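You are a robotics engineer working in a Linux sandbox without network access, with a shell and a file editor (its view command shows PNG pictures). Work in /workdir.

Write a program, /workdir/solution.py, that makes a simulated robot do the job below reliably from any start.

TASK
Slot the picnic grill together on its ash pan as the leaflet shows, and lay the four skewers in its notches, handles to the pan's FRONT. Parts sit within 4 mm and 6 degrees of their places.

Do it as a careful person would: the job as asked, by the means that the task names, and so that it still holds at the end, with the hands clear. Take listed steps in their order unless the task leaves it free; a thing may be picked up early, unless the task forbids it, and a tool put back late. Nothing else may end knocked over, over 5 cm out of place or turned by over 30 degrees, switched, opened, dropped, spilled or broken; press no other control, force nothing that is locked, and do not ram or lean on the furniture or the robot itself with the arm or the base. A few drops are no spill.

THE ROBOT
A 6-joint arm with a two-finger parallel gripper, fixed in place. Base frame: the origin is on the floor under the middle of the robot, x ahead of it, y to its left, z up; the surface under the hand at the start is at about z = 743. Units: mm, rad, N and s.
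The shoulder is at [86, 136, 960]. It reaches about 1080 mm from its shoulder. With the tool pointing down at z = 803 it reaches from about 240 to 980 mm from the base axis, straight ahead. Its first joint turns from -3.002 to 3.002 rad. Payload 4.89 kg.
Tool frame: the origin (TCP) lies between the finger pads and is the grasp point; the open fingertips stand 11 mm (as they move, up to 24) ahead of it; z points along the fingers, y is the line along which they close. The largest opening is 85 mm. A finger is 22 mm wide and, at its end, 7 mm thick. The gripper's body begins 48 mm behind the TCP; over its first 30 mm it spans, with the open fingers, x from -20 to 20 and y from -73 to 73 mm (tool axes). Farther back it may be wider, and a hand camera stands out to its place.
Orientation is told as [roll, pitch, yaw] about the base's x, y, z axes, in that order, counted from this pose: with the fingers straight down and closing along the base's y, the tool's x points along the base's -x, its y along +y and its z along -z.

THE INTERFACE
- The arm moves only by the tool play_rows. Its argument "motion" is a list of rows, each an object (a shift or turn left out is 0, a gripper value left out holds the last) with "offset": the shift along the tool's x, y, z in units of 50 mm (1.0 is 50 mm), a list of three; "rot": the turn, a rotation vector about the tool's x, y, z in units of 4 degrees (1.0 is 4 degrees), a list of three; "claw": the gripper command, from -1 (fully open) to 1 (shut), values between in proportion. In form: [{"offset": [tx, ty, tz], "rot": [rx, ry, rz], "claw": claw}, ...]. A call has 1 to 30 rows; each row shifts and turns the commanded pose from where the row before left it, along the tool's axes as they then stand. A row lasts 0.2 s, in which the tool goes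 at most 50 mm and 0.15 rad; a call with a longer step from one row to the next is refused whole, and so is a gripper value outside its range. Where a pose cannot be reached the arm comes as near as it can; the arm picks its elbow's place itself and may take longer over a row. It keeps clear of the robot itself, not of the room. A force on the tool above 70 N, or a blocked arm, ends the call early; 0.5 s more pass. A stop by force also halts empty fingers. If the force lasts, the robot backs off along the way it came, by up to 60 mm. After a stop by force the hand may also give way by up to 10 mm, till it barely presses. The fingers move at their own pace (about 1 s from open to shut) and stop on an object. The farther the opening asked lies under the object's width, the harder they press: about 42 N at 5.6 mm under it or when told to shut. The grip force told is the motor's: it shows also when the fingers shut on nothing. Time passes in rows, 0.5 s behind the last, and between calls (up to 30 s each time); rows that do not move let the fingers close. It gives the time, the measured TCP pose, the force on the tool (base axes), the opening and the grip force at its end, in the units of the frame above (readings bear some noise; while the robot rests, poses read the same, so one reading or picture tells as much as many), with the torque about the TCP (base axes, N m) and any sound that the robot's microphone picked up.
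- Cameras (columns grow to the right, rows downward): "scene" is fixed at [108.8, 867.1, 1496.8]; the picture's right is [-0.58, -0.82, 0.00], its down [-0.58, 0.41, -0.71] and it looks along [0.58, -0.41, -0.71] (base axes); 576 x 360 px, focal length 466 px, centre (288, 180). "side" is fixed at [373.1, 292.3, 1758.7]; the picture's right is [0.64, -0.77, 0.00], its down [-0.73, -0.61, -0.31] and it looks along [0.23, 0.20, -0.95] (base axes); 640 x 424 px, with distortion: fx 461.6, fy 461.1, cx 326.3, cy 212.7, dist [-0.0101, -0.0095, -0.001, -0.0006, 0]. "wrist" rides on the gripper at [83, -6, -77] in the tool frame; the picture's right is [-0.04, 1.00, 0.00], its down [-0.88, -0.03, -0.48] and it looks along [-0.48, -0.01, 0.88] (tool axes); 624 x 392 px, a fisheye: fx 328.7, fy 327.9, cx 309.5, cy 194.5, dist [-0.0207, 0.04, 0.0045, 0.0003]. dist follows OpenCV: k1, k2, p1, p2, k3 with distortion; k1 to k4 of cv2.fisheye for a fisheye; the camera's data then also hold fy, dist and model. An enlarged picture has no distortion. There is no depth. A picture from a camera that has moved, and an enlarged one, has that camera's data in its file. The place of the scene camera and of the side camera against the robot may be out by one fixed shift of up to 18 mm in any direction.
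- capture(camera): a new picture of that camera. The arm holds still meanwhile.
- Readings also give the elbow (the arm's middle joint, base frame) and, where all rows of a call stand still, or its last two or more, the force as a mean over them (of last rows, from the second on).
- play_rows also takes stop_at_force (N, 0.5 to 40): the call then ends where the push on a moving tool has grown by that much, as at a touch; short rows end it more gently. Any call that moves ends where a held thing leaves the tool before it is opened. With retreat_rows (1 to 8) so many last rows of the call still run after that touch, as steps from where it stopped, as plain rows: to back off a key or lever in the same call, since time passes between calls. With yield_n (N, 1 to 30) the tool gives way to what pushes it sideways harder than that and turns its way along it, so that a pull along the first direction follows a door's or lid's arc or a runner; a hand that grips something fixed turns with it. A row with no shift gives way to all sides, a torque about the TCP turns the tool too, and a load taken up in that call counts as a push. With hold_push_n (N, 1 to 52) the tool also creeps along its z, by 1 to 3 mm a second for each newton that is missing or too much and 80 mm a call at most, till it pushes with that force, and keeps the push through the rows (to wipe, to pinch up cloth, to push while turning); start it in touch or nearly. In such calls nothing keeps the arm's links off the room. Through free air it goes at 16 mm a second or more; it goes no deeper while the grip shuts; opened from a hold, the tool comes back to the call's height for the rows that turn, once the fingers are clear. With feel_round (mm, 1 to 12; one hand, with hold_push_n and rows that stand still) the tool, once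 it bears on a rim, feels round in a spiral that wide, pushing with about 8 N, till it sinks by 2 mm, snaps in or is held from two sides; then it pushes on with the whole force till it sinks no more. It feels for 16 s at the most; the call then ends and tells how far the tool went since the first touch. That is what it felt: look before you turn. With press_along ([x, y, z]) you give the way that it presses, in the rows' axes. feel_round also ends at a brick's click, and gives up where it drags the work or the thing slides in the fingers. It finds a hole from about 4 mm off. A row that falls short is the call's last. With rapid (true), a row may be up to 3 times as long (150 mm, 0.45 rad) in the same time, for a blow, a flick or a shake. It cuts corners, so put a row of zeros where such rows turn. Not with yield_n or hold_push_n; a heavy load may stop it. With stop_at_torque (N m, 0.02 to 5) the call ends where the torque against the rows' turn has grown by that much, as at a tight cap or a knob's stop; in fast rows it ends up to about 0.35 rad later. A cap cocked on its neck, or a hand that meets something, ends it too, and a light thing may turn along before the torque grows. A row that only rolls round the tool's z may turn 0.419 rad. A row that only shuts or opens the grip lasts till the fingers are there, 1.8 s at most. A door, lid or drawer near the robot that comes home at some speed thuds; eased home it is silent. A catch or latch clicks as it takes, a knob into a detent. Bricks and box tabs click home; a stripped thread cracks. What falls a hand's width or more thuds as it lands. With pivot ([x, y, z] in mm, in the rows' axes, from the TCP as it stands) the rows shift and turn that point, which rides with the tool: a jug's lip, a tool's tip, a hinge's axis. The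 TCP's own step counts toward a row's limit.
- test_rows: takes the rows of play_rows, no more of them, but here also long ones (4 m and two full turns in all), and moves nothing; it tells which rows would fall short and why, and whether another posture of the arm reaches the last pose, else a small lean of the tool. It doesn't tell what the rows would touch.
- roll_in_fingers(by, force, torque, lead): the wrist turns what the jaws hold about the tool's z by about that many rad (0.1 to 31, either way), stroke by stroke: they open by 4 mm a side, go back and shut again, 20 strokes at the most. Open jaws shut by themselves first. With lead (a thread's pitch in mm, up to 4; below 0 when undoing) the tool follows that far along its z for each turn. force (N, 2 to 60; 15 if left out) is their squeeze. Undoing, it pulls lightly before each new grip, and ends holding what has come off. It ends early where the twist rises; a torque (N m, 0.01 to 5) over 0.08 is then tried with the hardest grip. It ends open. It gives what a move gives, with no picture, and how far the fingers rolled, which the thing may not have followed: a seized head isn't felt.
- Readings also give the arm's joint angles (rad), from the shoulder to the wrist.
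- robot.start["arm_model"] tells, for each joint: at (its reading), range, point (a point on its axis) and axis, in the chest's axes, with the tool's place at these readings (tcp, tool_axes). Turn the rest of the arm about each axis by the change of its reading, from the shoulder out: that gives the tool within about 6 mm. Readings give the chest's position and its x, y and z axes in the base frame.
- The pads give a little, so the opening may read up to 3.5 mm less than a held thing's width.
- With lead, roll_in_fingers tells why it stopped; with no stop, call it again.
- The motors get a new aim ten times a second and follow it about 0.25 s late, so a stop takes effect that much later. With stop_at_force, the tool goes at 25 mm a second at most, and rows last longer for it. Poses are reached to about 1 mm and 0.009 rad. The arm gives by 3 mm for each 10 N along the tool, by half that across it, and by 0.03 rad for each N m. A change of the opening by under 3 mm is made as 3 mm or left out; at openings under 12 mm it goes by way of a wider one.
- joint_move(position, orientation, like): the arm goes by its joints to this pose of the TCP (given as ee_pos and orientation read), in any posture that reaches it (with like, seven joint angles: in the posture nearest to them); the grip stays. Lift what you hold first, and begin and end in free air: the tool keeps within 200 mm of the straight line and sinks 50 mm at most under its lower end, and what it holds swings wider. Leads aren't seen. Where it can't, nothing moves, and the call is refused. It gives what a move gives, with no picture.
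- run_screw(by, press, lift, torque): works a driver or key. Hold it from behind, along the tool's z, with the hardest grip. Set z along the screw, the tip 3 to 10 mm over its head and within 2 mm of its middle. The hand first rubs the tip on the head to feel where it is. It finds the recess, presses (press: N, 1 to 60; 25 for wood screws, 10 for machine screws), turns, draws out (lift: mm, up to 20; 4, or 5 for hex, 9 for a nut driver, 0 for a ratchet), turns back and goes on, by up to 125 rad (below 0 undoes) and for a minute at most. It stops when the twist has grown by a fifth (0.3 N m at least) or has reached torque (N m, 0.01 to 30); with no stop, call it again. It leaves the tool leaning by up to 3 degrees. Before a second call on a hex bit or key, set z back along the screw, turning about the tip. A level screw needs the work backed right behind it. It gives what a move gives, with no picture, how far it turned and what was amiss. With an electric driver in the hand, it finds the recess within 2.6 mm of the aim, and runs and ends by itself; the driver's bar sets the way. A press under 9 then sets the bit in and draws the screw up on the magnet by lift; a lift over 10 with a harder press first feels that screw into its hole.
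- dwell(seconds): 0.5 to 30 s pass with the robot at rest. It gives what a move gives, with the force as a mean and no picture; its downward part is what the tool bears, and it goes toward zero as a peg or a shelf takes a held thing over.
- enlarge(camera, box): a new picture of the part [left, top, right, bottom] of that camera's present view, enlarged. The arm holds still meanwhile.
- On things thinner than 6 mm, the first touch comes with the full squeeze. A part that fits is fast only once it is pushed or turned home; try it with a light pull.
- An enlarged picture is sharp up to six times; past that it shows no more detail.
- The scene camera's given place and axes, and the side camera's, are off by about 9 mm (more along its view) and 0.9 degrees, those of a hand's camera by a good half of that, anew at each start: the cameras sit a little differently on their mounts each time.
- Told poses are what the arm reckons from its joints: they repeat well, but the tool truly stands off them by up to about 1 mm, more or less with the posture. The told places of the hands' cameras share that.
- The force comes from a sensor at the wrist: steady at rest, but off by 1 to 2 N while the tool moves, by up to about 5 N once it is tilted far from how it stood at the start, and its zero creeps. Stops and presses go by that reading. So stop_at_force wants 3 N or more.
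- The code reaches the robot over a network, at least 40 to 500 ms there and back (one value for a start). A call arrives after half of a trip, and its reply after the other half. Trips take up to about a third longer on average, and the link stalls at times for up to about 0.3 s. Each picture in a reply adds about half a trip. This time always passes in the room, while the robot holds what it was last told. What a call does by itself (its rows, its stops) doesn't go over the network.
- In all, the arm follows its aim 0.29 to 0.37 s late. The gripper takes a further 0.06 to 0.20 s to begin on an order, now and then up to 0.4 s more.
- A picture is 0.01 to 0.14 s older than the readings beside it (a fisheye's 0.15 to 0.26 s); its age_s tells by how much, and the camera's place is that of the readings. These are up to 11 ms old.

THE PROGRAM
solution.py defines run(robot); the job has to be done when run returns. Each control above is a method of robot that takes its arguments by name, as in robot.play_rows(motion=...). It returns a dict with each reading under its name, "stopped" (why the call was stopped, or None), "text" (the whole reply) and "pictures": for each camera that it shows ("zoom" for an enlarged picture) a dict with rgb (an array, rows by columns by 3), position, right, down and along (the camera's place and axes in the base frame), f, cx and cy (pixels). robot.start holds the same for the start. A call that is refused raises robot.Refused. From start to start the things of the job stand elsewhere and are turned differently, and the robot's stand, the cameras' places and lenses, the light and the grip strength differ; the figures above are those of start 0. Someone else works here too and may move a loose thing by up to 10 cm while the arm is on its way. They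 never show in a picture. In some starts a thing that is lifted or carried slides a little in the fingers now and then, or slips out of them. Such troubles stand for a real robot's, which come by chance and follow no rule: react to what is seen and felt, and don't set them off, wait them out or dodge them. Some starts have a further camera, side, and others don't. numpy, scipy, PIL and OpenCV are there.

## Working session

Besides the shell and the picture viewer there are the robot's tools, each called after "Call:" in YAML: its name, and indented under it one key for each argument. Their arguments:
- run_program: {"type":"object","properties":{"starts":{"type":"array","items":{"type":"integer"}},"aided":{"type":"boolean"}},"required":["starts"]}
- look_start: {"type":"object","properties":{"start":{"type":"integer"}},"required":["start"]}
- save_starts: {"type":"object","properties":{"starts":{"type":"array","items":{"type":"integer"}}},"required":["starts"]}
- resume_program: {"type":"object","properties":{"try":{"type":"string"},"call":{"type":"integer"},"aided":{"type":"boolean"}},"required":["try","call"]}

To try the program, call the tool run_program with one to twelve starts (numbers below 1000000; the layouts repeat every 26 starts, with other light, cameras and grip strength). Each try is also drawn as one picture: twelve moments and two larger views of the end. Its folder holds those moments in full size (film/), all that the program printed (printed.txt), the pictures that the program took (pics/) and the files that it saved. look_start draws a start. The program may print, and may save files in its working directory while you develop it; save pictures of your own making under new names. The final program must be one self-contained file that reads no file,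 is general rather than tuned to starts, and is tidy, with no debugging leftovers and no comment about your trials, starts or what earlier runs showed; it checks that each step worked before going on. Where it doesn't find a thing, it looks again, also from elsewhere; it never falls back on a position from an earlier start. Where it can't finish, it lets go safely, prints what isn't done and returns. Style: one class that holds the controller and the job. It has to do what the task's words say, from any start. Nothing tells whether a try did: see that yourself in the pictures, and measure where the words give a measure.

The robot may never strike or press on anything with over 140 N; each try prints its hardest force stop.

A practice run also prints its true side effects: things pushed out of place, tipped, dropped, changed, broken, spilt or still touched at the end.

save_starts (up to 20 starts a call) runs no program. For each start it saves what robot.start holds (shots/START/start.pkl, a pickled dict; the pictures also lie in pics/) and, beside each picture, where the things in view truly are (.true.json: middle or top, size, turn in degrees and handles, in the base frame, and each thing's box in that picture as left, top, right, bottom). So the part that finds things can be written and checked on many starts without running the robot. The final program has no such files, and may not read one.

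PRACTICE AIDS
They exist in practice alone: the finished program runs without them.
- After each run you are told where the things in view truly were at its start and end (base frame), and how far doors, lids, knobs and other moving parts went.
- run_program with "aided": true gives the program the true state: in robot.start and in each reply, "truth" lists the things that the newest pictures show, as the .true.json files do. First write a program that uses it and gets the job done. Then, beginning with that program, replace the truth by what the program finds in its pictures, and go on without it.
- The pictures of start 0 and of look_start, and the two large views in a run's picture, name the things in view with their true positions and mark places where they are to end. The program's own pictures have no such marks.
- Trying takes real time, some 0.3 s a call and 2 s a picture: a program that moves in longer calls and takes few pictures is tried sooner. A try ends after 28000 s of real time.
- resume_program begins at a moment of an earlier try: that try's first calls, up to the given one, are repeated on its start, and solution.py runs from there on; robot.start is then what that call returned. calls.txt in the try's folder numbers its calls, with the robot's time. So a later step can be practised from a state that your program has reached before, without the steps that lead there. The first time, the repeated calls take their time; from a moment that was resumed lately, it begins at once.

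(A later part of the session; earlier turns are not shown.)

```bash
cd /workdir && cat src/d_see.py
```

```text
    # ------------------------------------------------------------------ pictures

    def develop(self, picture, camera="wrist"):
        """Makes a view of a picture: its colours, its edges, and what the gripper hides of it."""
        view = SimpleNamespace(lens=picture, camera=camera, told=camera_frame(picture), distances={})
        view.K = np.array([[picture["f"], 0, picture["cx"]], [0, picture["f"], picture["cy"]], [0, 0, 1]])
        rgb = cv2.GaussianBlur(picture["rgb"].astype(np.float32), (0, 0), 0.9)
        light = rgb.mean(2)
        white = np.percentile(light, 80)
        if camera not in self.tint:
            self.tint[camera] = hue(rgb[light > np.median(light)])
        r, g, b = np.moveaxis(rgb / self.tint[camera], 2, 0)
        view.colours = np.stack([(r > 1.38 * g + 2) & (r - g > 0.55 * (r - b)),
                                 (light < 0.45 * white) & (r < 1.35 * g + 4),
                                 (light < 0.7 * white) & (r > 1.14 * g) & (r < 1.9 * g),
                                 (r < 1.15 * g + 2) & (b > 0.8 * g - 4),
                                 (light > 0.35 * white) & (r > 1.4 * b) & (g > 1.2 * b)]).astype(np.uint8)
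        dx, dy = (cv2.Sobel(rgb, cv2.CV_32F, 1 - k, k, scale=1 / 8) for k in (0, 1))
        view.slopes = np.dstack([(dx * dx).sum(2), (dx * dy).sum(2), (dy * dy).sum(2), light])
        view.grain = max(float(np.sqrt(np.percentile(view.slopes[..., 0] + view.slopes[..., 2], 35))), 1.0)
        view.hidden = np.ones(light.shape, np.uint8)
        view.hidden[3:-3, 3:-3] = 0
        for box in gripper_boxes(self.width):
            points = at(inv(self.eye(view)) @ self.tool, corners(np.array(box) + [-1.5, 1.5]))
            if points[:, 2].min() > 25:
                cv2.fillConvexPoly(view.hidden, cv2.convexHull(pixels(picture, points).astype(np.int32)), 1)
        return view

    def eye(self, view):
        return view.told @ self.camera_error[view.camera]

    def distances(self, view, colour):
        """For each pixel, how far it is to an edge of this colour (in each of 8 directions) and to the colour itself."""
        if colour not in view.distances:
            xx, xy, yy = np.moveaxis(view.slopes[..., :3], 2, 0)
            a, b, c = (cv2.GaussianBlur(m, (0, 0), 2.2) for m in (xx, xy, yy))
            across, strength = 0.5 * np.arctan2(2 * b, a - c), np.sqrt(xx + yy)
            edge = (strength > 3 * view.grain) & (strength ** 2 > 1.25 * (a + c)) & (np.hypot(a - c, 2 * b) > 0.7 * (a + c))
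            v, u = np.indices(edge.shape, np.float32)
            for side in (-1, 1):
                edge &= strength >= cv2.remap(strength, u + side * np.cos(across), v + side * np.sin(across), cv2.INTER_LINEAR)
            border = cv2.MORPH_GRADIENT if colour in (RED, BLACK) else cv2.MORPH_DILATE
            edge &= cv2.morphologyEx(view.colours[colour], border, np.ones((5, 5))) > 0
            masks = [edge & (abs(np.sin(across + np.pi / 2 - k * np.pi / 8)) < 0.3) for k in range(8)]
            maps = [cv2.distanceTransform((mask == 0).astype(np.uint8), cv2.DIST_L2, 3) for mask in masks + [view.colours[colour]]]
            maps = np.where(view.hidden, 255, np.minimum(np.rint(maps), 254)).astype(np.uint8)
            v, u = np.nonzero(edge & (view.hidden == 0))
            view.distances[colour] = maps, np.stack([u, v, across[v, u]], 1)
        return view.distances[colour]

    # ------------------------------------------------------------------ fitting shapes to pictures

    def points(self, thing, local=None):
        return at(thing.pose, self.scale * np.asarray(thing.kind.corners if local is None else local, float))

    def covered(self, points, eye, things):
        """Which points lie behind one of these things, as seen from the eye."""
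        covered = np.zeros(len(points), bool)
        for thing in things:
            back = inv(thing.pose)
            start = at(back, points)
            ray = unit(at(back, eye) - start) + 1e-9
            reach = (self.scale * thing.kind.boxes[:, None] - start[..., None]) / ray[..., None]
            enter, leave = reach.min(3).max(2), reach.max(3).min(2)
            covered |= ((enter < leave) & (enter > 0.15)).any(0)
        return covered

    def match(self, thing, view, reach):
        """Pairs the thing's visible edges with edges of the picture that lie within reach (mm) of them."""
        edges, eye, R = thing.kind.edges, self.eye(view), thing.pose[:3, :3]
        middle = self.points(thing, edges[:, :3])
        along, outward, half = (edges[:, i:i + 3] @ R.T for i in (3, 6, 9))
        normal = np.cross(unit(middle - eye[:3, 3]), along)
        seen = np.linalg.norm(normal, axis=1) > 0.3
        normal = unit(normal) * np.where((normal * outward).sum(1) > 0, 1, -1)[:, None]
        rim = middle + self.scale * (half * np.sign((half * normal).sum(1))[:, None] + normal * edges[:, 12:13])
        uv, ahead, beside = (pixels(view.lens, at(inv(eye), p)) for p in (rim, rim + along, rim + normal))
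        u, v = np.clip(np.rint(uv), 0, np.array(view.hidden.shape[::-1]) - 1).astype(int).T
        seen &= (view.hidden[v, u] == 0) & (at(inv(eye), rim)[:, 2] > 20)
        seen[seen] = ~self.covered(middle[seen], eye[:3, 3], {thing, *self.things})
        edges, rim, uv, t = edges[seen], rim[seen], uv[seen], unit(ahead - uv)[seen]
        if len(rim) < 3:
            return None
        n = t[:, ::-1] * [1, -1]
        n *= np.where((n * (beside[seen] - uv)).sum(1) > 0, 1, -1)[:, None]
        zoom = view.lens["f"] / np.median(at(inv(eye), rim)[:, 2])
        span = max(2.5, reach * zoom)
        steps = np.arange(-int(span) - 4, int(span) + 5)
        grid = (uv[:, None] + steps[:, None] * n[:, None]).astype(np.float32)
        slopes = sum(cv2.remap(view.slopes, grid + (k * t[:, None]).astype(np.float32), None, cv2.INTER_LINEAR)
                     for k in (-1.5, 0, 1.5)) / 3
        across, lengthwise = ((slopes[..., :3] * np.stack([d[:, 0] ** 2, 2 * d[:, 0] * d[:, 1], d[:, 1] ** 2], 1)[:, None]).sum(2)
                              for d in (n, t))
        strength = np.sqrt(np.maximum(across, 0))
        u, v = np.moveaxis(np.clip(np.rint(grid), 0, np.array(view.hidden.shape[::-1]) - 1).astype(int), 2, 0)
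        own = view.colours[edges[:, 13:14].astype(int), v, u]
        before, after = np.roll(strength, 1, 1), np.roll(strength, -1, 1)
        rise = np.roll(slopes[..., 3], -1, 1) - np.roll(slopes[..., 3], 1, 1)
        good = ((strength >= before) & (strength > after) & (across > 4 * lengthwise)
                & (strength > np.where(edges[:, 13:14] == GREY, 2.2, 4) * view.grain)
                & (np.roll(own, 1, 1) + np.roll(own, 2, 1) + np.roll(own, 3, 1) > 0) & (rise * edges[:, 14:15] >= 0)
                & (abs(steps) <= span) & (view.hidden[v, u] == 0))
        merit = good * np.sqrt(strength) * (1.5 - np.roll(own, -3, 1) / 2) * np.exp(-(steps / span) ** 2)
        i, j = np.nonzero(good.any(1))[0], merit.argmax(1)[good.any(1)]
        offset = steps[j] + 0.5 * (before - after)[i, j] / (before + after - 2 * strength)[i, j]
        lines = np.c_[n[i], -(n[i] * uv[i]).sum(1) - offset]
        return SimpleNamespace(thing=thing, view=view, local=at(inv(thing.pose), rim[i]) / self.scale,
                               planes=unit(lines @ view.K), seen=np.nonzero(seen)[0], found=np.nonzero(seen)[0][i],
                               close=abs(offset) < max(1.2, 0.9 * zoom))

    def matches(self, things, views, reach):
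        return [match for thing in things for view in views if (match := self.match(thing, view, reach))]

    def solve(self, things, matches, slack, camera=None, moved=0.0, scatter=0.3):
        """Moves things onto their matched edges. The slack is how far each turn and shift is expected to go.

        With a camera's name, that camera's place is corrected as well; with the hand's, also the kit's scale.
        """
        size = 6 * len(things)
        loose = {None: [1e-6] * 7, "wrist": [0.012] * 3 + [8] * 3 + [0.1]}.get(camera, [0.02] * 3 + [20] * 3 + [1e-6])
        stiffness = 1 / np.array(list(slack) * len(things) + loose) ** 2
        for _ in range(5 if sum(len(m.local) for m in matches) >= 8 else 0):
            rows, misses = [], []
            for m in matches:
                eye, local = self.eye(m.view), self.scale * m.local
                seen = at(inv(eye) @ m.thing.pose, local)
                normal = m.planes @ eye[:3, :3].T @ m.thing.pose[:3, :3]
                row, first = np.zeros((len(seen), size + 7)), 6 * things.index(m.thing)
                row[:, first:first + 6] = np.c_[np.cross(local - self.scale * m.thing.kind.middle, normal), normal]
                row[:, size:] = np.c_[np.cross(m.planes, seen), -m.planes, (normal * m.local).sum(1)]
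                weight = 0.6 / (0.2 + np.linalg.norm(seen, axis=1) / m.view.lens["f"])
                rows.append(row * weight[:, None])
                misses.append((m.planes * seen).sum(1) * weight)
            J, miss = np.vstack(rows), np.concatenate(misses)
            trust = 1 / (1 + (miss / max(scatter, 1.5 * np.median(abs(miss)))) ** 2)
            step = -np.linalg.solve(J.T * trust @ J + np.diag(stiffness), J.T * trust @ miss + stiffness * moved)
            moved = moved + step
            for thing, part in zip(things, step[:size].reshape(-1, 6)):
                middle = self.scale * thing.kind.middle
                thing.pose = thing.pose @ frame(turn(part[:3]), middle + part[3:] - turn(part[:3]) @ middle)
            if camera:
                self.camera_error[camera] = self.camera_error[camera] @ frame(turn(step[size:-4]), step[-4:-1])
                self.scale += step[-1]
        return moved

    def fit(self, thing, views, reaches=(6, 3, 2, 1.5), slack=None):
        """Fits a thing to the views and gives its support: the share of its visible edges that they show."""
        if slack is None:
            slack = {PAN: ON_TABLE, RACK: ON_TABLE, SKEWER: [0.002] + FREE[1:]}.get(thing.kind, FREE)
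        moved = 0.0
        for reach in (*reaches, None):
            matches = self.matches([thing], views, reach or 1.2)
            if reach:
                moved = self.solve([thing], matches, slack, moved=moved, scatter=reach / 4)
        shown, visible = np.zeros((2, len(thing.kind.edges)))
        for m in matches:
            shown[m.found[m.close]] += 1
            visible[m.seen] += 1
        parts = [thing.kind.edges[:, 13] == colour for colour in range(5)]
        thing.support = min(shown[part].sum() / max(visible[part].sum() + 15, 0.7 * part.sum()) for part in parts if part.mean() > 0.3)
        thing.evidence = shown.sum() - 0.4 * visible.sum()
        return thing.support

    def best_fit(self, thing, poses, views, reaches=(4, 3, 2, 1.5), slack=None):
        """Fits a thing from each of these poses. The first result is kept unless another is clearly better."""
        results = []
        for thing.pose in poses:
            self.fit(thing, views, reaches, slack)
            results.append((thing.evidence - 0.06 * abs(thing.evidence) * bool(results), dict(vars(thing))))
        vars(thing).update(max(results, key=lambda result: result[0])[1])
        return thing.support

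    def settle(self, thing, views):
        """Fits a thing, trying also the poses that look nearly like its own."""
        self.best_fit(thing, [thing.pose] + [thing.pose @ move for move in thing.kind.lookalikes], views)
        if thing.kind is SKEWER and thing.pose[2, 2] < 0:
            thing.pose = thing.pose @ SKEWER.twins[1]
        return thing.support

    # ------------------------------------------------------------------ finding things

    def guesses(self, kind, view, count):
        """Poses in which a thing may rest with one of its edges on an edge of the view."""
        edges, eye, draw = kind.edges[kind.edges[:, 13] == kind.edges[0, 13]], self.eye(view), self.chance
        spots = self.distances(view, int(edges[0, 13]))[1]
        if len(spots) == 0:
            return np.zeros((0, 4, 4))
        u, v, across = draw.choice(spots, count).T
        edge = draw.choice(edges, count)
        astray = draw.random(count) < (0.85 if kind in self.fallen else 0.5)
        tilt = np.zeros((count, 3))
        if kind in (END, SIDE):
            tilt[:, 0] = astray * np.clip(draw.uniform(-2.6, 2.6, count), -np.pi / 2, np.pi / 2)
        elif kind is SKEWER:
            tilt[:, 1] = astray * draw.normal(0, 0.25, count)
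        R = turn(tilt)
        if kind in self.fallen:
            R = turn(draw.normal(size=(count, 3)) * FLAT * draw.choice([0, 0.1, 0.25, 0.5], (count, 1))) @ R
        rays = np.c_[u, v, np.ones(count)] @ np.linalg.inv(view.K).T @ eye[:3, :3].T
        plane = np.cross(rays, np.c_[-np.sin(across), np.cos(across), np.zeros(count)] @ eye[:3, :3].T)
        t = np.einsum("nij,nj->ni", R, edge[:, 3:6])
        a, b = (plane * t)[:, :2].sum(1), plane[:, 1] * t[:, 0] - plane[:, 0] * t[:, 1]
        cosine = -plane[:, 2] * t[:, 2] / (np.hypot(a, b) + 1e-9)
        R = turn(np.outer(np.arctan2(b, a) + draw.choice([-1, 1], count) * np.arccos(np.clip(cosine, -1, 1)), Z)) @ R
        point = self.scale * np.einsum("nij,nj->ni", R, edge[:, :3])
        lowest = self.scale * (R[:, 2] @ np.vstack([corners(box) for box in kind.boxes]).T).min(1)
        rest = np.where(draw.random(count) < 0.25, draw.uniform(0, 120, count), draw.uniform(-2, 18, count))
        height = self.table + (0 if kind in (PAN, RACK) else rest) - lowest + point[:, 2]
        poses = np.tile(np.eye(4), (count, 1, 1))
        poses[:, :3, :3] = R
        poses[:, :3, 3] = eye[:3, 3] + rays * ((height - eye[2, 3]) / rays[:, 2])[:, None] - point
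        return poses[(abs(cosine) < 1) & (rays[:, 2] < -0.2)]

    def likeness(self, kind, poses, views, blur):
        """How well the views show a thing in each of these poses, forgiving about blur pixels."""
        if len(poses) > 1000:
            return np.concatenate([self.likeness(kind, poses[i:i + 1000], views, blur) for i in range(0, len(poses), 1000)])
        edges = kind.edges[::max(1, len(kind.edges) // 70)]
        local = np.c_[self.scale * np.vstack([edges[:, :3], kind.faces[:, :3]]), np.ones(len(edges) + len(kind.faces))]
        colours = np.r_[edges[:, 13], kind.faces[:, 3]].astype(int)
        worth = np.r_[1 / (1 + (np.arange(255) / blur) ** 2), 0.35].astype(np.float32)
        total = np.zeros(len(poses))
        for view in views:
            M = (view.K @ inv(self.eye(view))[:3] @ poses).astype(np.float32)
            p, t = M @ local.T.astype(np.float32), M[:, :, :3] @ edges[:, 3:6].T.astype(np.float32)
            u, v = (p[:, k] / np.maximum(p[:, 2], 1) for k in (0, 1))
            layer = np.full(u.shape, 8)
            heading = np.arctan2(t[:, 1] - v[:, :len(edges)] * t[:, 2], t[:, 0] - u[:, :len(edges)] * t[:, 2])
            layer[:, :len(edges)] = (heading * (8 / np.pi) + 8.5).astype(int) % 8
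            u, v = (np.clip(w + 0.5, 0, side - 1).astype(int) for w, side in zip((u, v), view.hidden.shape[::-1]))
            for colour in set(colours):
                k = colours == colour
                total += worth[self.distances(view, colour)[0][layer[:, k], v[:, k], u[:, k]]].sum(1)
        return total / len(local) / len(views)

    def gap(self, points, thing):
        return gaps(at(inv(thing.pose), points), self.scale * thing.kind.boxes)

    def apart(self, thing):
        """Whether the thing is another than the known ones of its kind."""
        faces, near = self.points(thing, thing.kind.faces[:, :3]), 2 if thing.kind is SKEWER else 8
        return all((self.gap(faces, other) < near).mean() < 0.5 for other in self.known(thing.kind) if other is not thing)

    def candidates(self, kind, views):
        """The poses that suit the views best, by a random search from coarse to fine."""
        poses = np.concatenate([self.guesses(kind, view, 30000 // len(views)) for view in views * (1 + 2 * (kind in self.fallen))])
        middle = self.scale * kind.middle
        wobble = 0.008 if kind in self.fallen else 0.002
        plate, flat = [0.015, wobble, 0.008, 1.2, 0.8, 0.8], [0, 0, 0.008, 1, 1, 0]
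        spread = {PAN: flat, RACK: flat, END: plate, SIDE: plate, GRATE: [wobble, wobble, 0.008, 1, 1, 1],
                  SKEWER: [0, 0.006, 0.008, 1.2, 0.8, 0.8]}[kind]
        for blur, keep, tries in ((5, 300, 20), (4, 150, 30), (3, 80, 40), (2.5, 50, 50), (2, 40, 50), (2, 12, 0)):
            centres = poses[:, :3, :3] @ middle + poses[:, :3, 3]
            likely = self.on_bench(centres) & (centres[:, 2] > self.table - 3)
            for thing in self.known(kind):
                likely &= self.gap(centres, thing) > 5
            if not likely.any():
                return []
            order = np.nonzero(likely)[0][np.argsort(-self.likeness(kind, poses[likely], views, blur))]
            cells = np.rint(np.c_[centres[order] / (12 if tries else 20), 3 * poses[order, 2, 2]])
            poses = poses[order[np.sort(np.unique(cells, axis=0, return_index=True)[1])[:keep]]]
            if tries:
                size = (len(poses) * tries, 6)
                jog = blur * self.chance.normal(size=size) * (self.chance.random(size) < 0.5) * spread
                moves = np.tile(np.eye(4), (len(jog), 1, 1))
                moves[:, :3, :3] = turn(jog[:, :3])
                moves[:, :3, 3] = jog[:, 3:] + middle - moves[:, :3, :3] @ middle
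                poses = np.concatenate([poses, np.repeat(poses, tries, 0) @ moves])
        return poses

    def known(self, kind):
        return [thing for thing in self.things if thing.kind is kind]

    def on_bench(self, points):
        """Which points lie ahead of the robot and, once the pan is known, in one row with it."""
        rows = [abs(points[:, 0] - pan.pose[0, 3]) < 220 + 0.25 * abs(points[:, 1] - pan.pose[1, 3]) for pan in self.known(PAN)]
        return np.all([points[:, 0] > 300, np.hypot(points[:, 0], points[:, 1]) < 1160, *rows], axis=0)

    def find(self, kind, views, count=1, least=0.4):
        """Searches the views for up to count things of a kind that aren't known yet, and adds them to those known."""
        found, blanks = [], 0
        while len(found) < count and blanks < 2:
            things = [Thing(kind=kind, pose=pose, tries=0) for pose in self.candidates(kind, views)]
            things = [thing for thing in things if self.fit(thing, views, (5, 3, 2)) > least / 2 and self.apart(thing)]
            things = [thing for thing in sorted(things, key=lambda thing: -thing.evidence)[:4]
                      if self.settle(thing, views) > least and self.apart(thing)]
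            if things:
                found.append(max(things, key=lambda thing: thing.evidence))
                self.things.append(found[-1])
            else:
                blanks += 1
        return found
```

```bash
cd /workdir && cat src/e_look.py
```

```text
    # ------------------------------------------------------------------ looking round

    def shoot(self, points, camera="wrist"):
        """A view of these points, enlarged."""
        lens = self.lenses[camera]
        size = np.array(lens["rgb"].shape[1::-1])
        told = self.tool @ self.mount if camera == "wrist" else camera_frame(lens)
        uv = pixels(lens, at(inv(told @ self.camera_error[camera]), points))
        low = np.clip(uv.min(0) - 15, 0, size - 80)
        high = np.clip(uv.max(0) + 15, low + 80, size)
        reply = self.robot.enlarge(camera=camera, box=[int(v) for v in (*low, *high)])
        return self.develop(reply["pictures"]["zoom"], camera)

    def stand(self, eye, target, floor):
        """A tool pose that puts the hand's camera at the eye, or as near as may be, looking at the target."""
        sight, bulk, roll = unit(self.mount[:3, :3] @ [0, -0.1, 1]), self.bulk(), self.posture(self.tool)[1]
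        for _ in range(40):
            R = Rotation.align_vectors([unit(target - eye)], [sight])[0].as_matrix()
            options = []
            for axes in R @ turn(np.outer(np.radians(range(0, 360, 10)), sight)):
                pose, slant = frame(axes, eye - axes @ self.mount[:3, 3]), np.arccos(-axes[2, 2])
                pose[2, 3] += max(0, self.table + floor - at(pose, bulk)[:, 2].min())
                if slant < 0.9 and self.spare(pose) > 15:
                    options.append((3 * slant ** 2 + 0.3 * abs(self.posture(pose)[1] - roll), pose))
            if options:
                return min(options, key=lambda option: option[0])[1]
            eye = eye + 20 * unit(self.shoulder + 520 * unit((target - self.shoulder) * FLAT + 100 * Y) + 200 * Z - eye)
        raise RuntimeError("there is no place to look from")

    def look(self, points, *offsets, floor=HEADROOM + 15):
        """Views of the points from the hand, with its camera at these offsets from their middle."""
        middle, views = (points.min(0) + points.max(0)) / 2, []
        for offset in offsets:
            self.travel(self.stand(middle + offset, middle, floor))
            if not self.held:
                self.fingers(85)
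            views.append(self.shoot(points))
        return views

    def region(self, spot, half):
        return corners([(spot[0] - half, spot[0] + half), (spot[1] - half, spot[1] + half), (self.table + 20, self.table + 50)])

    def colours_at(self, view, points):
        uv = pixels(view.lens, at(inv(self.eye(view)), points)).astype(np.float32)
        return cv2.remap(view.lens["rgb"], uv[None], None, cv2.INTER_LINEAR, borderMode=cv2.BORDER_REPLICATE)[0]

    def calibrate(self, spot):
        """Measures the hand camera's true place roughly on the grate at this spot. Gives the views, if they served."""
        views = self.look(self.region(spot, 105), (-140, 0, 360), (0, 150, 170), (40, 0, 220), (-150, -30, 160), floor=70)
        grate, matches = None, []
        for view in views:
            self.things = []
            for found in self.find(GRATE, [view], 1, 0.4):
                grate = grate or found
                if found.pose[:3, 0] @ grate.pose[:3, 0] < 0:
                    found.pose = found.pose @ HALF_TURN
                self.fit(found, [view])
                matches += [SimpleNamespace(**{**vars(match), "thing": grate}) for match in self.matches([found], [view], 1.2)]
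        if len(matches) >= 3:
            self.things = [grate]
            self.adjust({grate: views}, self.solve([grate], matches, FREE, "wrist", scatter=20))
            if self.fit(grate, views, ()) > 0.7 and abs(self.scale - 1) < 0.15:
                self.right_end = grate.pose[1, 3] - 175
                self.tint["wrist"] = hue(self.colours_at(views[0], self.points(grate, GRATE.faces[:, :3])))
                return {grate: views}
        self.things, self.scale, self.camera_error["wrist"] = [], 1.0, np.eye(4)
        return {}

    def adjust(self, sightings, moved=0.0):
        """Refines the hand camera's place, the kit's scale and the table's height on things, each with its views."""
        for reach in (3, 2, 1.5):
            matches = [match for thing, views in sightings.items() for match in self.matches([thing], views, reach)]
            moved = self.solve(list(sightings), matches, FREE, "wrist", moved, 0.8)
        self.table = self.known(GRATE)[0].pose[2, 3] - BOARD * self.scale

    def enlist(self, camera):
        """Measures a fixed camera's true place on the known things, so that it can watch what the hand holds."""
        groups = [self.known(PAN), self.known(GRATE), self.known(END) + self.known(SIDE)]
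        pairs = [(thing, view) for group in groups if group
                 for view in [self.shoot(np.vstack([self.points(thing) for thing in group]), camera)] for thing in group]
        told, best = pairs[0][1].told, np.eye(4)
        for blur, spread in ((12, 1.0), (8, 0.4), (5, 0.15), (3, 0.05)):
            errors = np.tile(np.eye(4), (3000, 1, 1))
            errors[1:, :3, :3] = turn(self.chance.normal(0, 0.012 * spread, (2999, 3)))
            errors[1:, :3, 3] = self.chance.normal(0, 14 * spread, (2999, 3))
            errors = errors @ best
            best = errors[sum(self.likeness(thing.kind, told @ errors @ inv(told) @ thing.pose, [view], blur)
                              for thing, view in pairs).argmax()]
        self.camera_error[camera], moved = inv(best), 0.0
        for reach in (5, 4, 3, 2, 2):
            matches = [match for thing, view in pairs for match in self.matches([thing], [view], reach)]
            moved = self.solve(self.things, matches, [1e-6] * 6, camera, moved)
        if sum(match.close.sum() for match in matches) > 0.35 * sum(len(match.seen) for match in matches) + 20:
            self.watchers.append(camera)

    def missing(self, kind):
        return COUNT[kind] - len(self.known(kind))

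    def search(self, kinds, hint, patience=12):
        """Looks for the missing things of these kinds, farther and farther from the hint. Gives each find with its views."""
        grid, sightings = corners([(480, 640, 800), range(-200, 901, 180), [self.table]]), {}
        grid = grid[self.on_bench(grid) & (grid[:, 1] > self.right_end)]
        for spot in [hint, *sorted(grid, key=lambda spot: np.linalg.norm((spot - hint) * (2, 1, 0)))][:patience]:
            if not any(self.missing(kind) for kind in kinds):
                break
            views = self.look(self.region(spot, 140), *AROUND)
            for kind in kinds:
                sightings.update(dict.fromkeys(self.find(kind, views, self.missing(kind), CONVINCING[kind]), views))
        return sightings

    def find_kit(self):
        """Finds the grate, the pan and the plates, and calibrates the hand's camera on them."""
        for x in (660, 580, 740):
            views = [self.look(self.region((x, y), 280), (-140, 0, 480))[0] for y in (600, 300, 0)]
            grates = self.find(GRATE, views[1:], 1, 0.3)
            if grates and (sightings := self.calibrate(grates[0].pose[:3, 3])):
                break
        else:
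            raise RuntimeError("the grate wasn't found")
        spot = self.things[0].pose[:3, 3]
        for kinds in ([PAN], [SIDE, END]):
            spot = spot + 330 * Y
            for rough in self.find(kinds[0], views, 1, 0.25):
                self.things.remove(rough)
                spot = rough.pose[:3, 3] + (END in kinds) * 70 * Y
            sightings.update(self.search(kinds, spot, 4 if self.pan else 12))
            if not self.known(PAN):
                raise RuntimeError("the ash pan wasn't found")
            self.pan = self.known(PAN)[0]
        plates = [plate.pose[:3, 3] for plate in self.known(END) + self.known(SIDE)]
        self.last_seen = dict.fromkeys((RACK, END, SIDE), np.mean(plates or [spot], 0))
        views = sightings.pop(self.pan)
        self.adjust(sightings)
        self.pan.pose[2, 3] = self.table
        self.fit(self.pan, views, (2, 1.5))

    def survey(self):
        """Finds the things of the job."""
        self.find_kit()
        grate, = self.known(GRATE)
        self.last_seen[SKEWER] = grate.pose[:3, 3] - 135 * self.away(grate)
        self.search([SKEWER], self.last_seen[SKEWER], 2)
        self.find_bare()
        self.find_front()
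        self.travel(self.home)
        for camera in sorted(self.lenses.keys() - {"wrist"}):
            self.enlist(camera)

    def away(self, grate):
        """The level direction across the grate that leads away from the pan."""
        return unit(grate.pose[:3, 1] * FLAT) * np.sign(grate.pose[:3, 1] @ (grate.pose - self.pan.pose)[:3, 3])

    def find_bare(self):
        """Notes the places beside the board where there is bare table for a skewer to be laid on."""
        grate, = self.known(GRATE)
        away = self.away(grate)
        beside = frame(np.stack([np.cross(Z, away), -away, Z], 1), (grate.pose[:3, 3] + 128 * away) * FLAT + self.table * Z)
        view, = self.look(at(beside, corners([(-140, 140), (-40, 40), [0]])), (-30, 150, 330))
        for place in (shifted(beside, -18 * away), shifted(beside, 18 * away)):
            colours = self.colours_at(view, at(place, corners([range(-140, 140, 2), range(-20, 20, 2), [0]])))
            patches = np.log(1 + colours.reshape(28, 5, 4, 5, 3).mean((1, 3)))
            if max(abs(np.diff(patches, axis=axis)).max() for axis in (0, 1)) < 0.15:
                self.bare.append(shifted(place, 12 * Z))

    def find_front(self):
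        """Turns the pan's frame so that its x points away from the lettered wall."""
        if self.pan.pose[0, 0] < 0:
            self.pan.pose = self.pan.pose @ HALF_TURN
        wall = self.points(self.pan, corners([[-89.5], np.linspace(-54, 54, 216), np.linspace(4.5, 9, 4)]))
        for offset in ((-170, 0, 190), (-200, 60, 170), (-140, -60, 200)):
            view, = self.look(wall, self.pan.pose[:3, :3] @ offset, floor=80)
            light = self.colours_at(view, wall).mean(1).reshape(3, -1, 4)
            left, middle, right = abs(np.diff(light, axis=1)).mean((1, 2))
            if middle > left + right:
                return
        self.pan.pose = self.pan.pose @ HALF_TURN

    def confirm(self, thing, views):
        """Fits a known thing to new views. One that they don't show is forgotten."""
        before = thing.pose
        self.fit(thing, views, (12, 8, 5))
        self.best_fit(thing, [before, thing.pose], views)
        if self.settle(thing, views) > CONVINCING[thing.kind] - 0.1 and self.apart(thing):
            return True
        thing.pose = before
        self.forget(thing)
        return False

    def forget(self, thing):
        self.things.remove(thing)
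        self.last_seen[thing.kind] = self.points(thing, thing.kind.middle)
        self.fallen |= {thing.kind} & SEATS.keys()

    def locate(self, thing):
        """Looks closely at a thing from two places where little hides it. Tells whether it is still there."""
        across = unit(np.cross(Z, thing.pose[:3, 0]))
        edges, middle = self.points(thing, thing.kind.edges[:, :3]), self.points(thing, thing.kind.middle)
        others = [other for other in self.things if other is not thing]
        offsets = {side: 255 * Z - 40 * X + side * across for side in (-220, -140, -80, 80, 140, 220)}
        merit = {side: 1 - self.covered(edges, middle + offset, others).mean() - abs(offset[1] + 30) / 1500 - abs(side) / 3000
                 for side, offset in offsets.items()}
        sides = max(((a, b) for a in offsets for b in offsets if b - a > 130), key=lambda pair: merit[pair[0]] + merit[pair[1]])
        there = self.confirm(thing, self.look(self.points(thing), *(offsets[side] for side in sides)))
        if not there or np.linalg.norm(self.points(thing, thing.kind.middle) - middle) > 4:
            for other in self.loose(thing.kind):
                if other is not thing:
                    self.forget(other)
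            self.search([thing.kind], middle, 1)
        return there

    def review_rack(self):
        """Looks at where the rack is and how the plates on it stand now."""
        spot = self.last_seen[RACK]
        views = self.look(self.region(spot, 175), *AROUND)
        for kind in (SIDE, END):
            for plate in self.loose(kind):
                if np.linalg.norm((plate.pose[:3, 3] - spot) * FLAT) < 150 and not self.confirm(plate, views):
                    self.find(kind, views, 1, CONVINCING[kind])
        if not any(self.confirm(rack, views) for rack in self.known(RACK)):
            for rack in self.find(RACK, views, 1, CONVINCING[RACK]):
                if np.linalg.norm((rack.pose[:3, 3] - spot) * FLAT) > 160:
                    self.things.remove(rack)

    def over_pan(self, point):
        return (abs(at(inv(self.pan.pose), point)[:2]) < self.scale * np.array([90, 125])).all()

    def on_pan(self):
        return [thing for thing in self.things
                if thing not in (self.pan, self.held) and self.over_pan(self.points(thing, thing.kind.middle))]

    def grill_stands(self):
        """Whether the hand's camera shows the grill where it was last seen, as far as it shows it at all."""
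        matches = self.matches([self.pan] + self.on_pan(), [self.shoot(self.points(self.pan))], 2.5)
        return sum(len(match.found) - 0.5 * len(match.seen) for match in matches) > -5

    def inspect(self, kind):
        """Looks at the grill: where the pan is now, and the things of this kind that are on it."""
        before, on_pan = self.pan.pose, self.on_pan()
        grill = self.points(self.pan, corners([(-140, 100), (-135, 135), (0, 110)]))
        views = self.look(grill, (-170, -200, 290), (0, 0, 330))
        if not self.confirm(self.pan, views):
            self.search([PAN], before[:3, 3])
            if not self.known(PAN):
                raise RuntimeError("the ash pan can't be seen any more")
            self.pan = self.known(PAN)[0]
            self.pan.pose = min((self.pan.pose @ twin for twin in PAN.twins), key=lambda pose: angle(pose, before))
        for thing in on_pan:
            thing.pose = self.pan.pose @ inv(before) @ thing.pose
        for thing in on_pan:
            if thing.kind is kind:
                self.confirm(thing, views)

    def showing(self, thing):
        """Tool poses near the present one in which a fixed camera has a good sight of the held thing; the best first."""
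        options, middle, bulk = [], self.points(thing, thing.kind.middle), self.bulk()
        for camera, yaw, slant in product(self.watchers, (0, -0.5, 0.5, -1, 1), (0, -0.25, 0.25, -0.5, 0.5)):
            pose = about(middle, Z * yaw) @ about(middle, thing.pose[:3, 0] * slant) @ self.tool
            if yaw or slant:
                pose[2, 3] += max(0, self.table + HEADROOM - at(pose, bulk)[:, 2].min())
            ray = unit(self.lenses[camera]["position"] - middle)
            facing = abs(ray @ pose[:3, 1])
            wrist = at(pose, -self.hand_length * Z)
            arm = np.vstack([np.linspace(at(pose, -150 * Z), wrist, 4), np.linspace(wrist, self.elbow, 8)]) - middle
            beside = np.linalg.norm(np.cross(arm, ray), axis=1).min()
            if self.spare(pose) > 15 and pose[0, 2] > -0.55:
                cost = abs(yaw) + abs(slant) + 8 * max(0, 0.45 - facing) + max(0, 130 - beside) / 40
                options.append((cost, camera, pose))
        return [option[1:] for option in sorted(options, key=lambda option: option[0])]

    def check_grip(self):
        """Measures how the held thing sits in the fingers now."""
        thing = self.held
        for camera, pose in self.showing(thing)[:9:3]:
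            if angle(pose, self.tool) > 0.05 and not self.travel(pose):
                return
            views = [self.shoot(self.points(thing), camera)]
            if thing.kind in (GRATE, SKEWER):
                views.append(self.shoot(self.points(thing)))
            expected = self.points(thing)
            poses = [self.tool @ frame(turn(Y * swing), -drop * self.tool[2, :3] * (X + Z)) @ inv(self.grip)
                     for swing, drop in product((0, -0.12, 0.12, -0.3, 0.3, -0.55, 0.55), (0, 9, 18))]
            if self.best_fit(thing, poses, views, (8, 5, 3, 2), [0.003, 0.15, 0.003, 10, 0.3, 10]) > 0.35:
                if np.linalg.norm(self.points(thing) - expected, axis=1).max() > 2.5:
                    slide = inv(self.tool) @ thing.pose @ self.grip
                    self.grip = self.grip @ inv(frame(turn(twist(slide) * Y), slide[:3, 3] * (X + Z)))
                return
```

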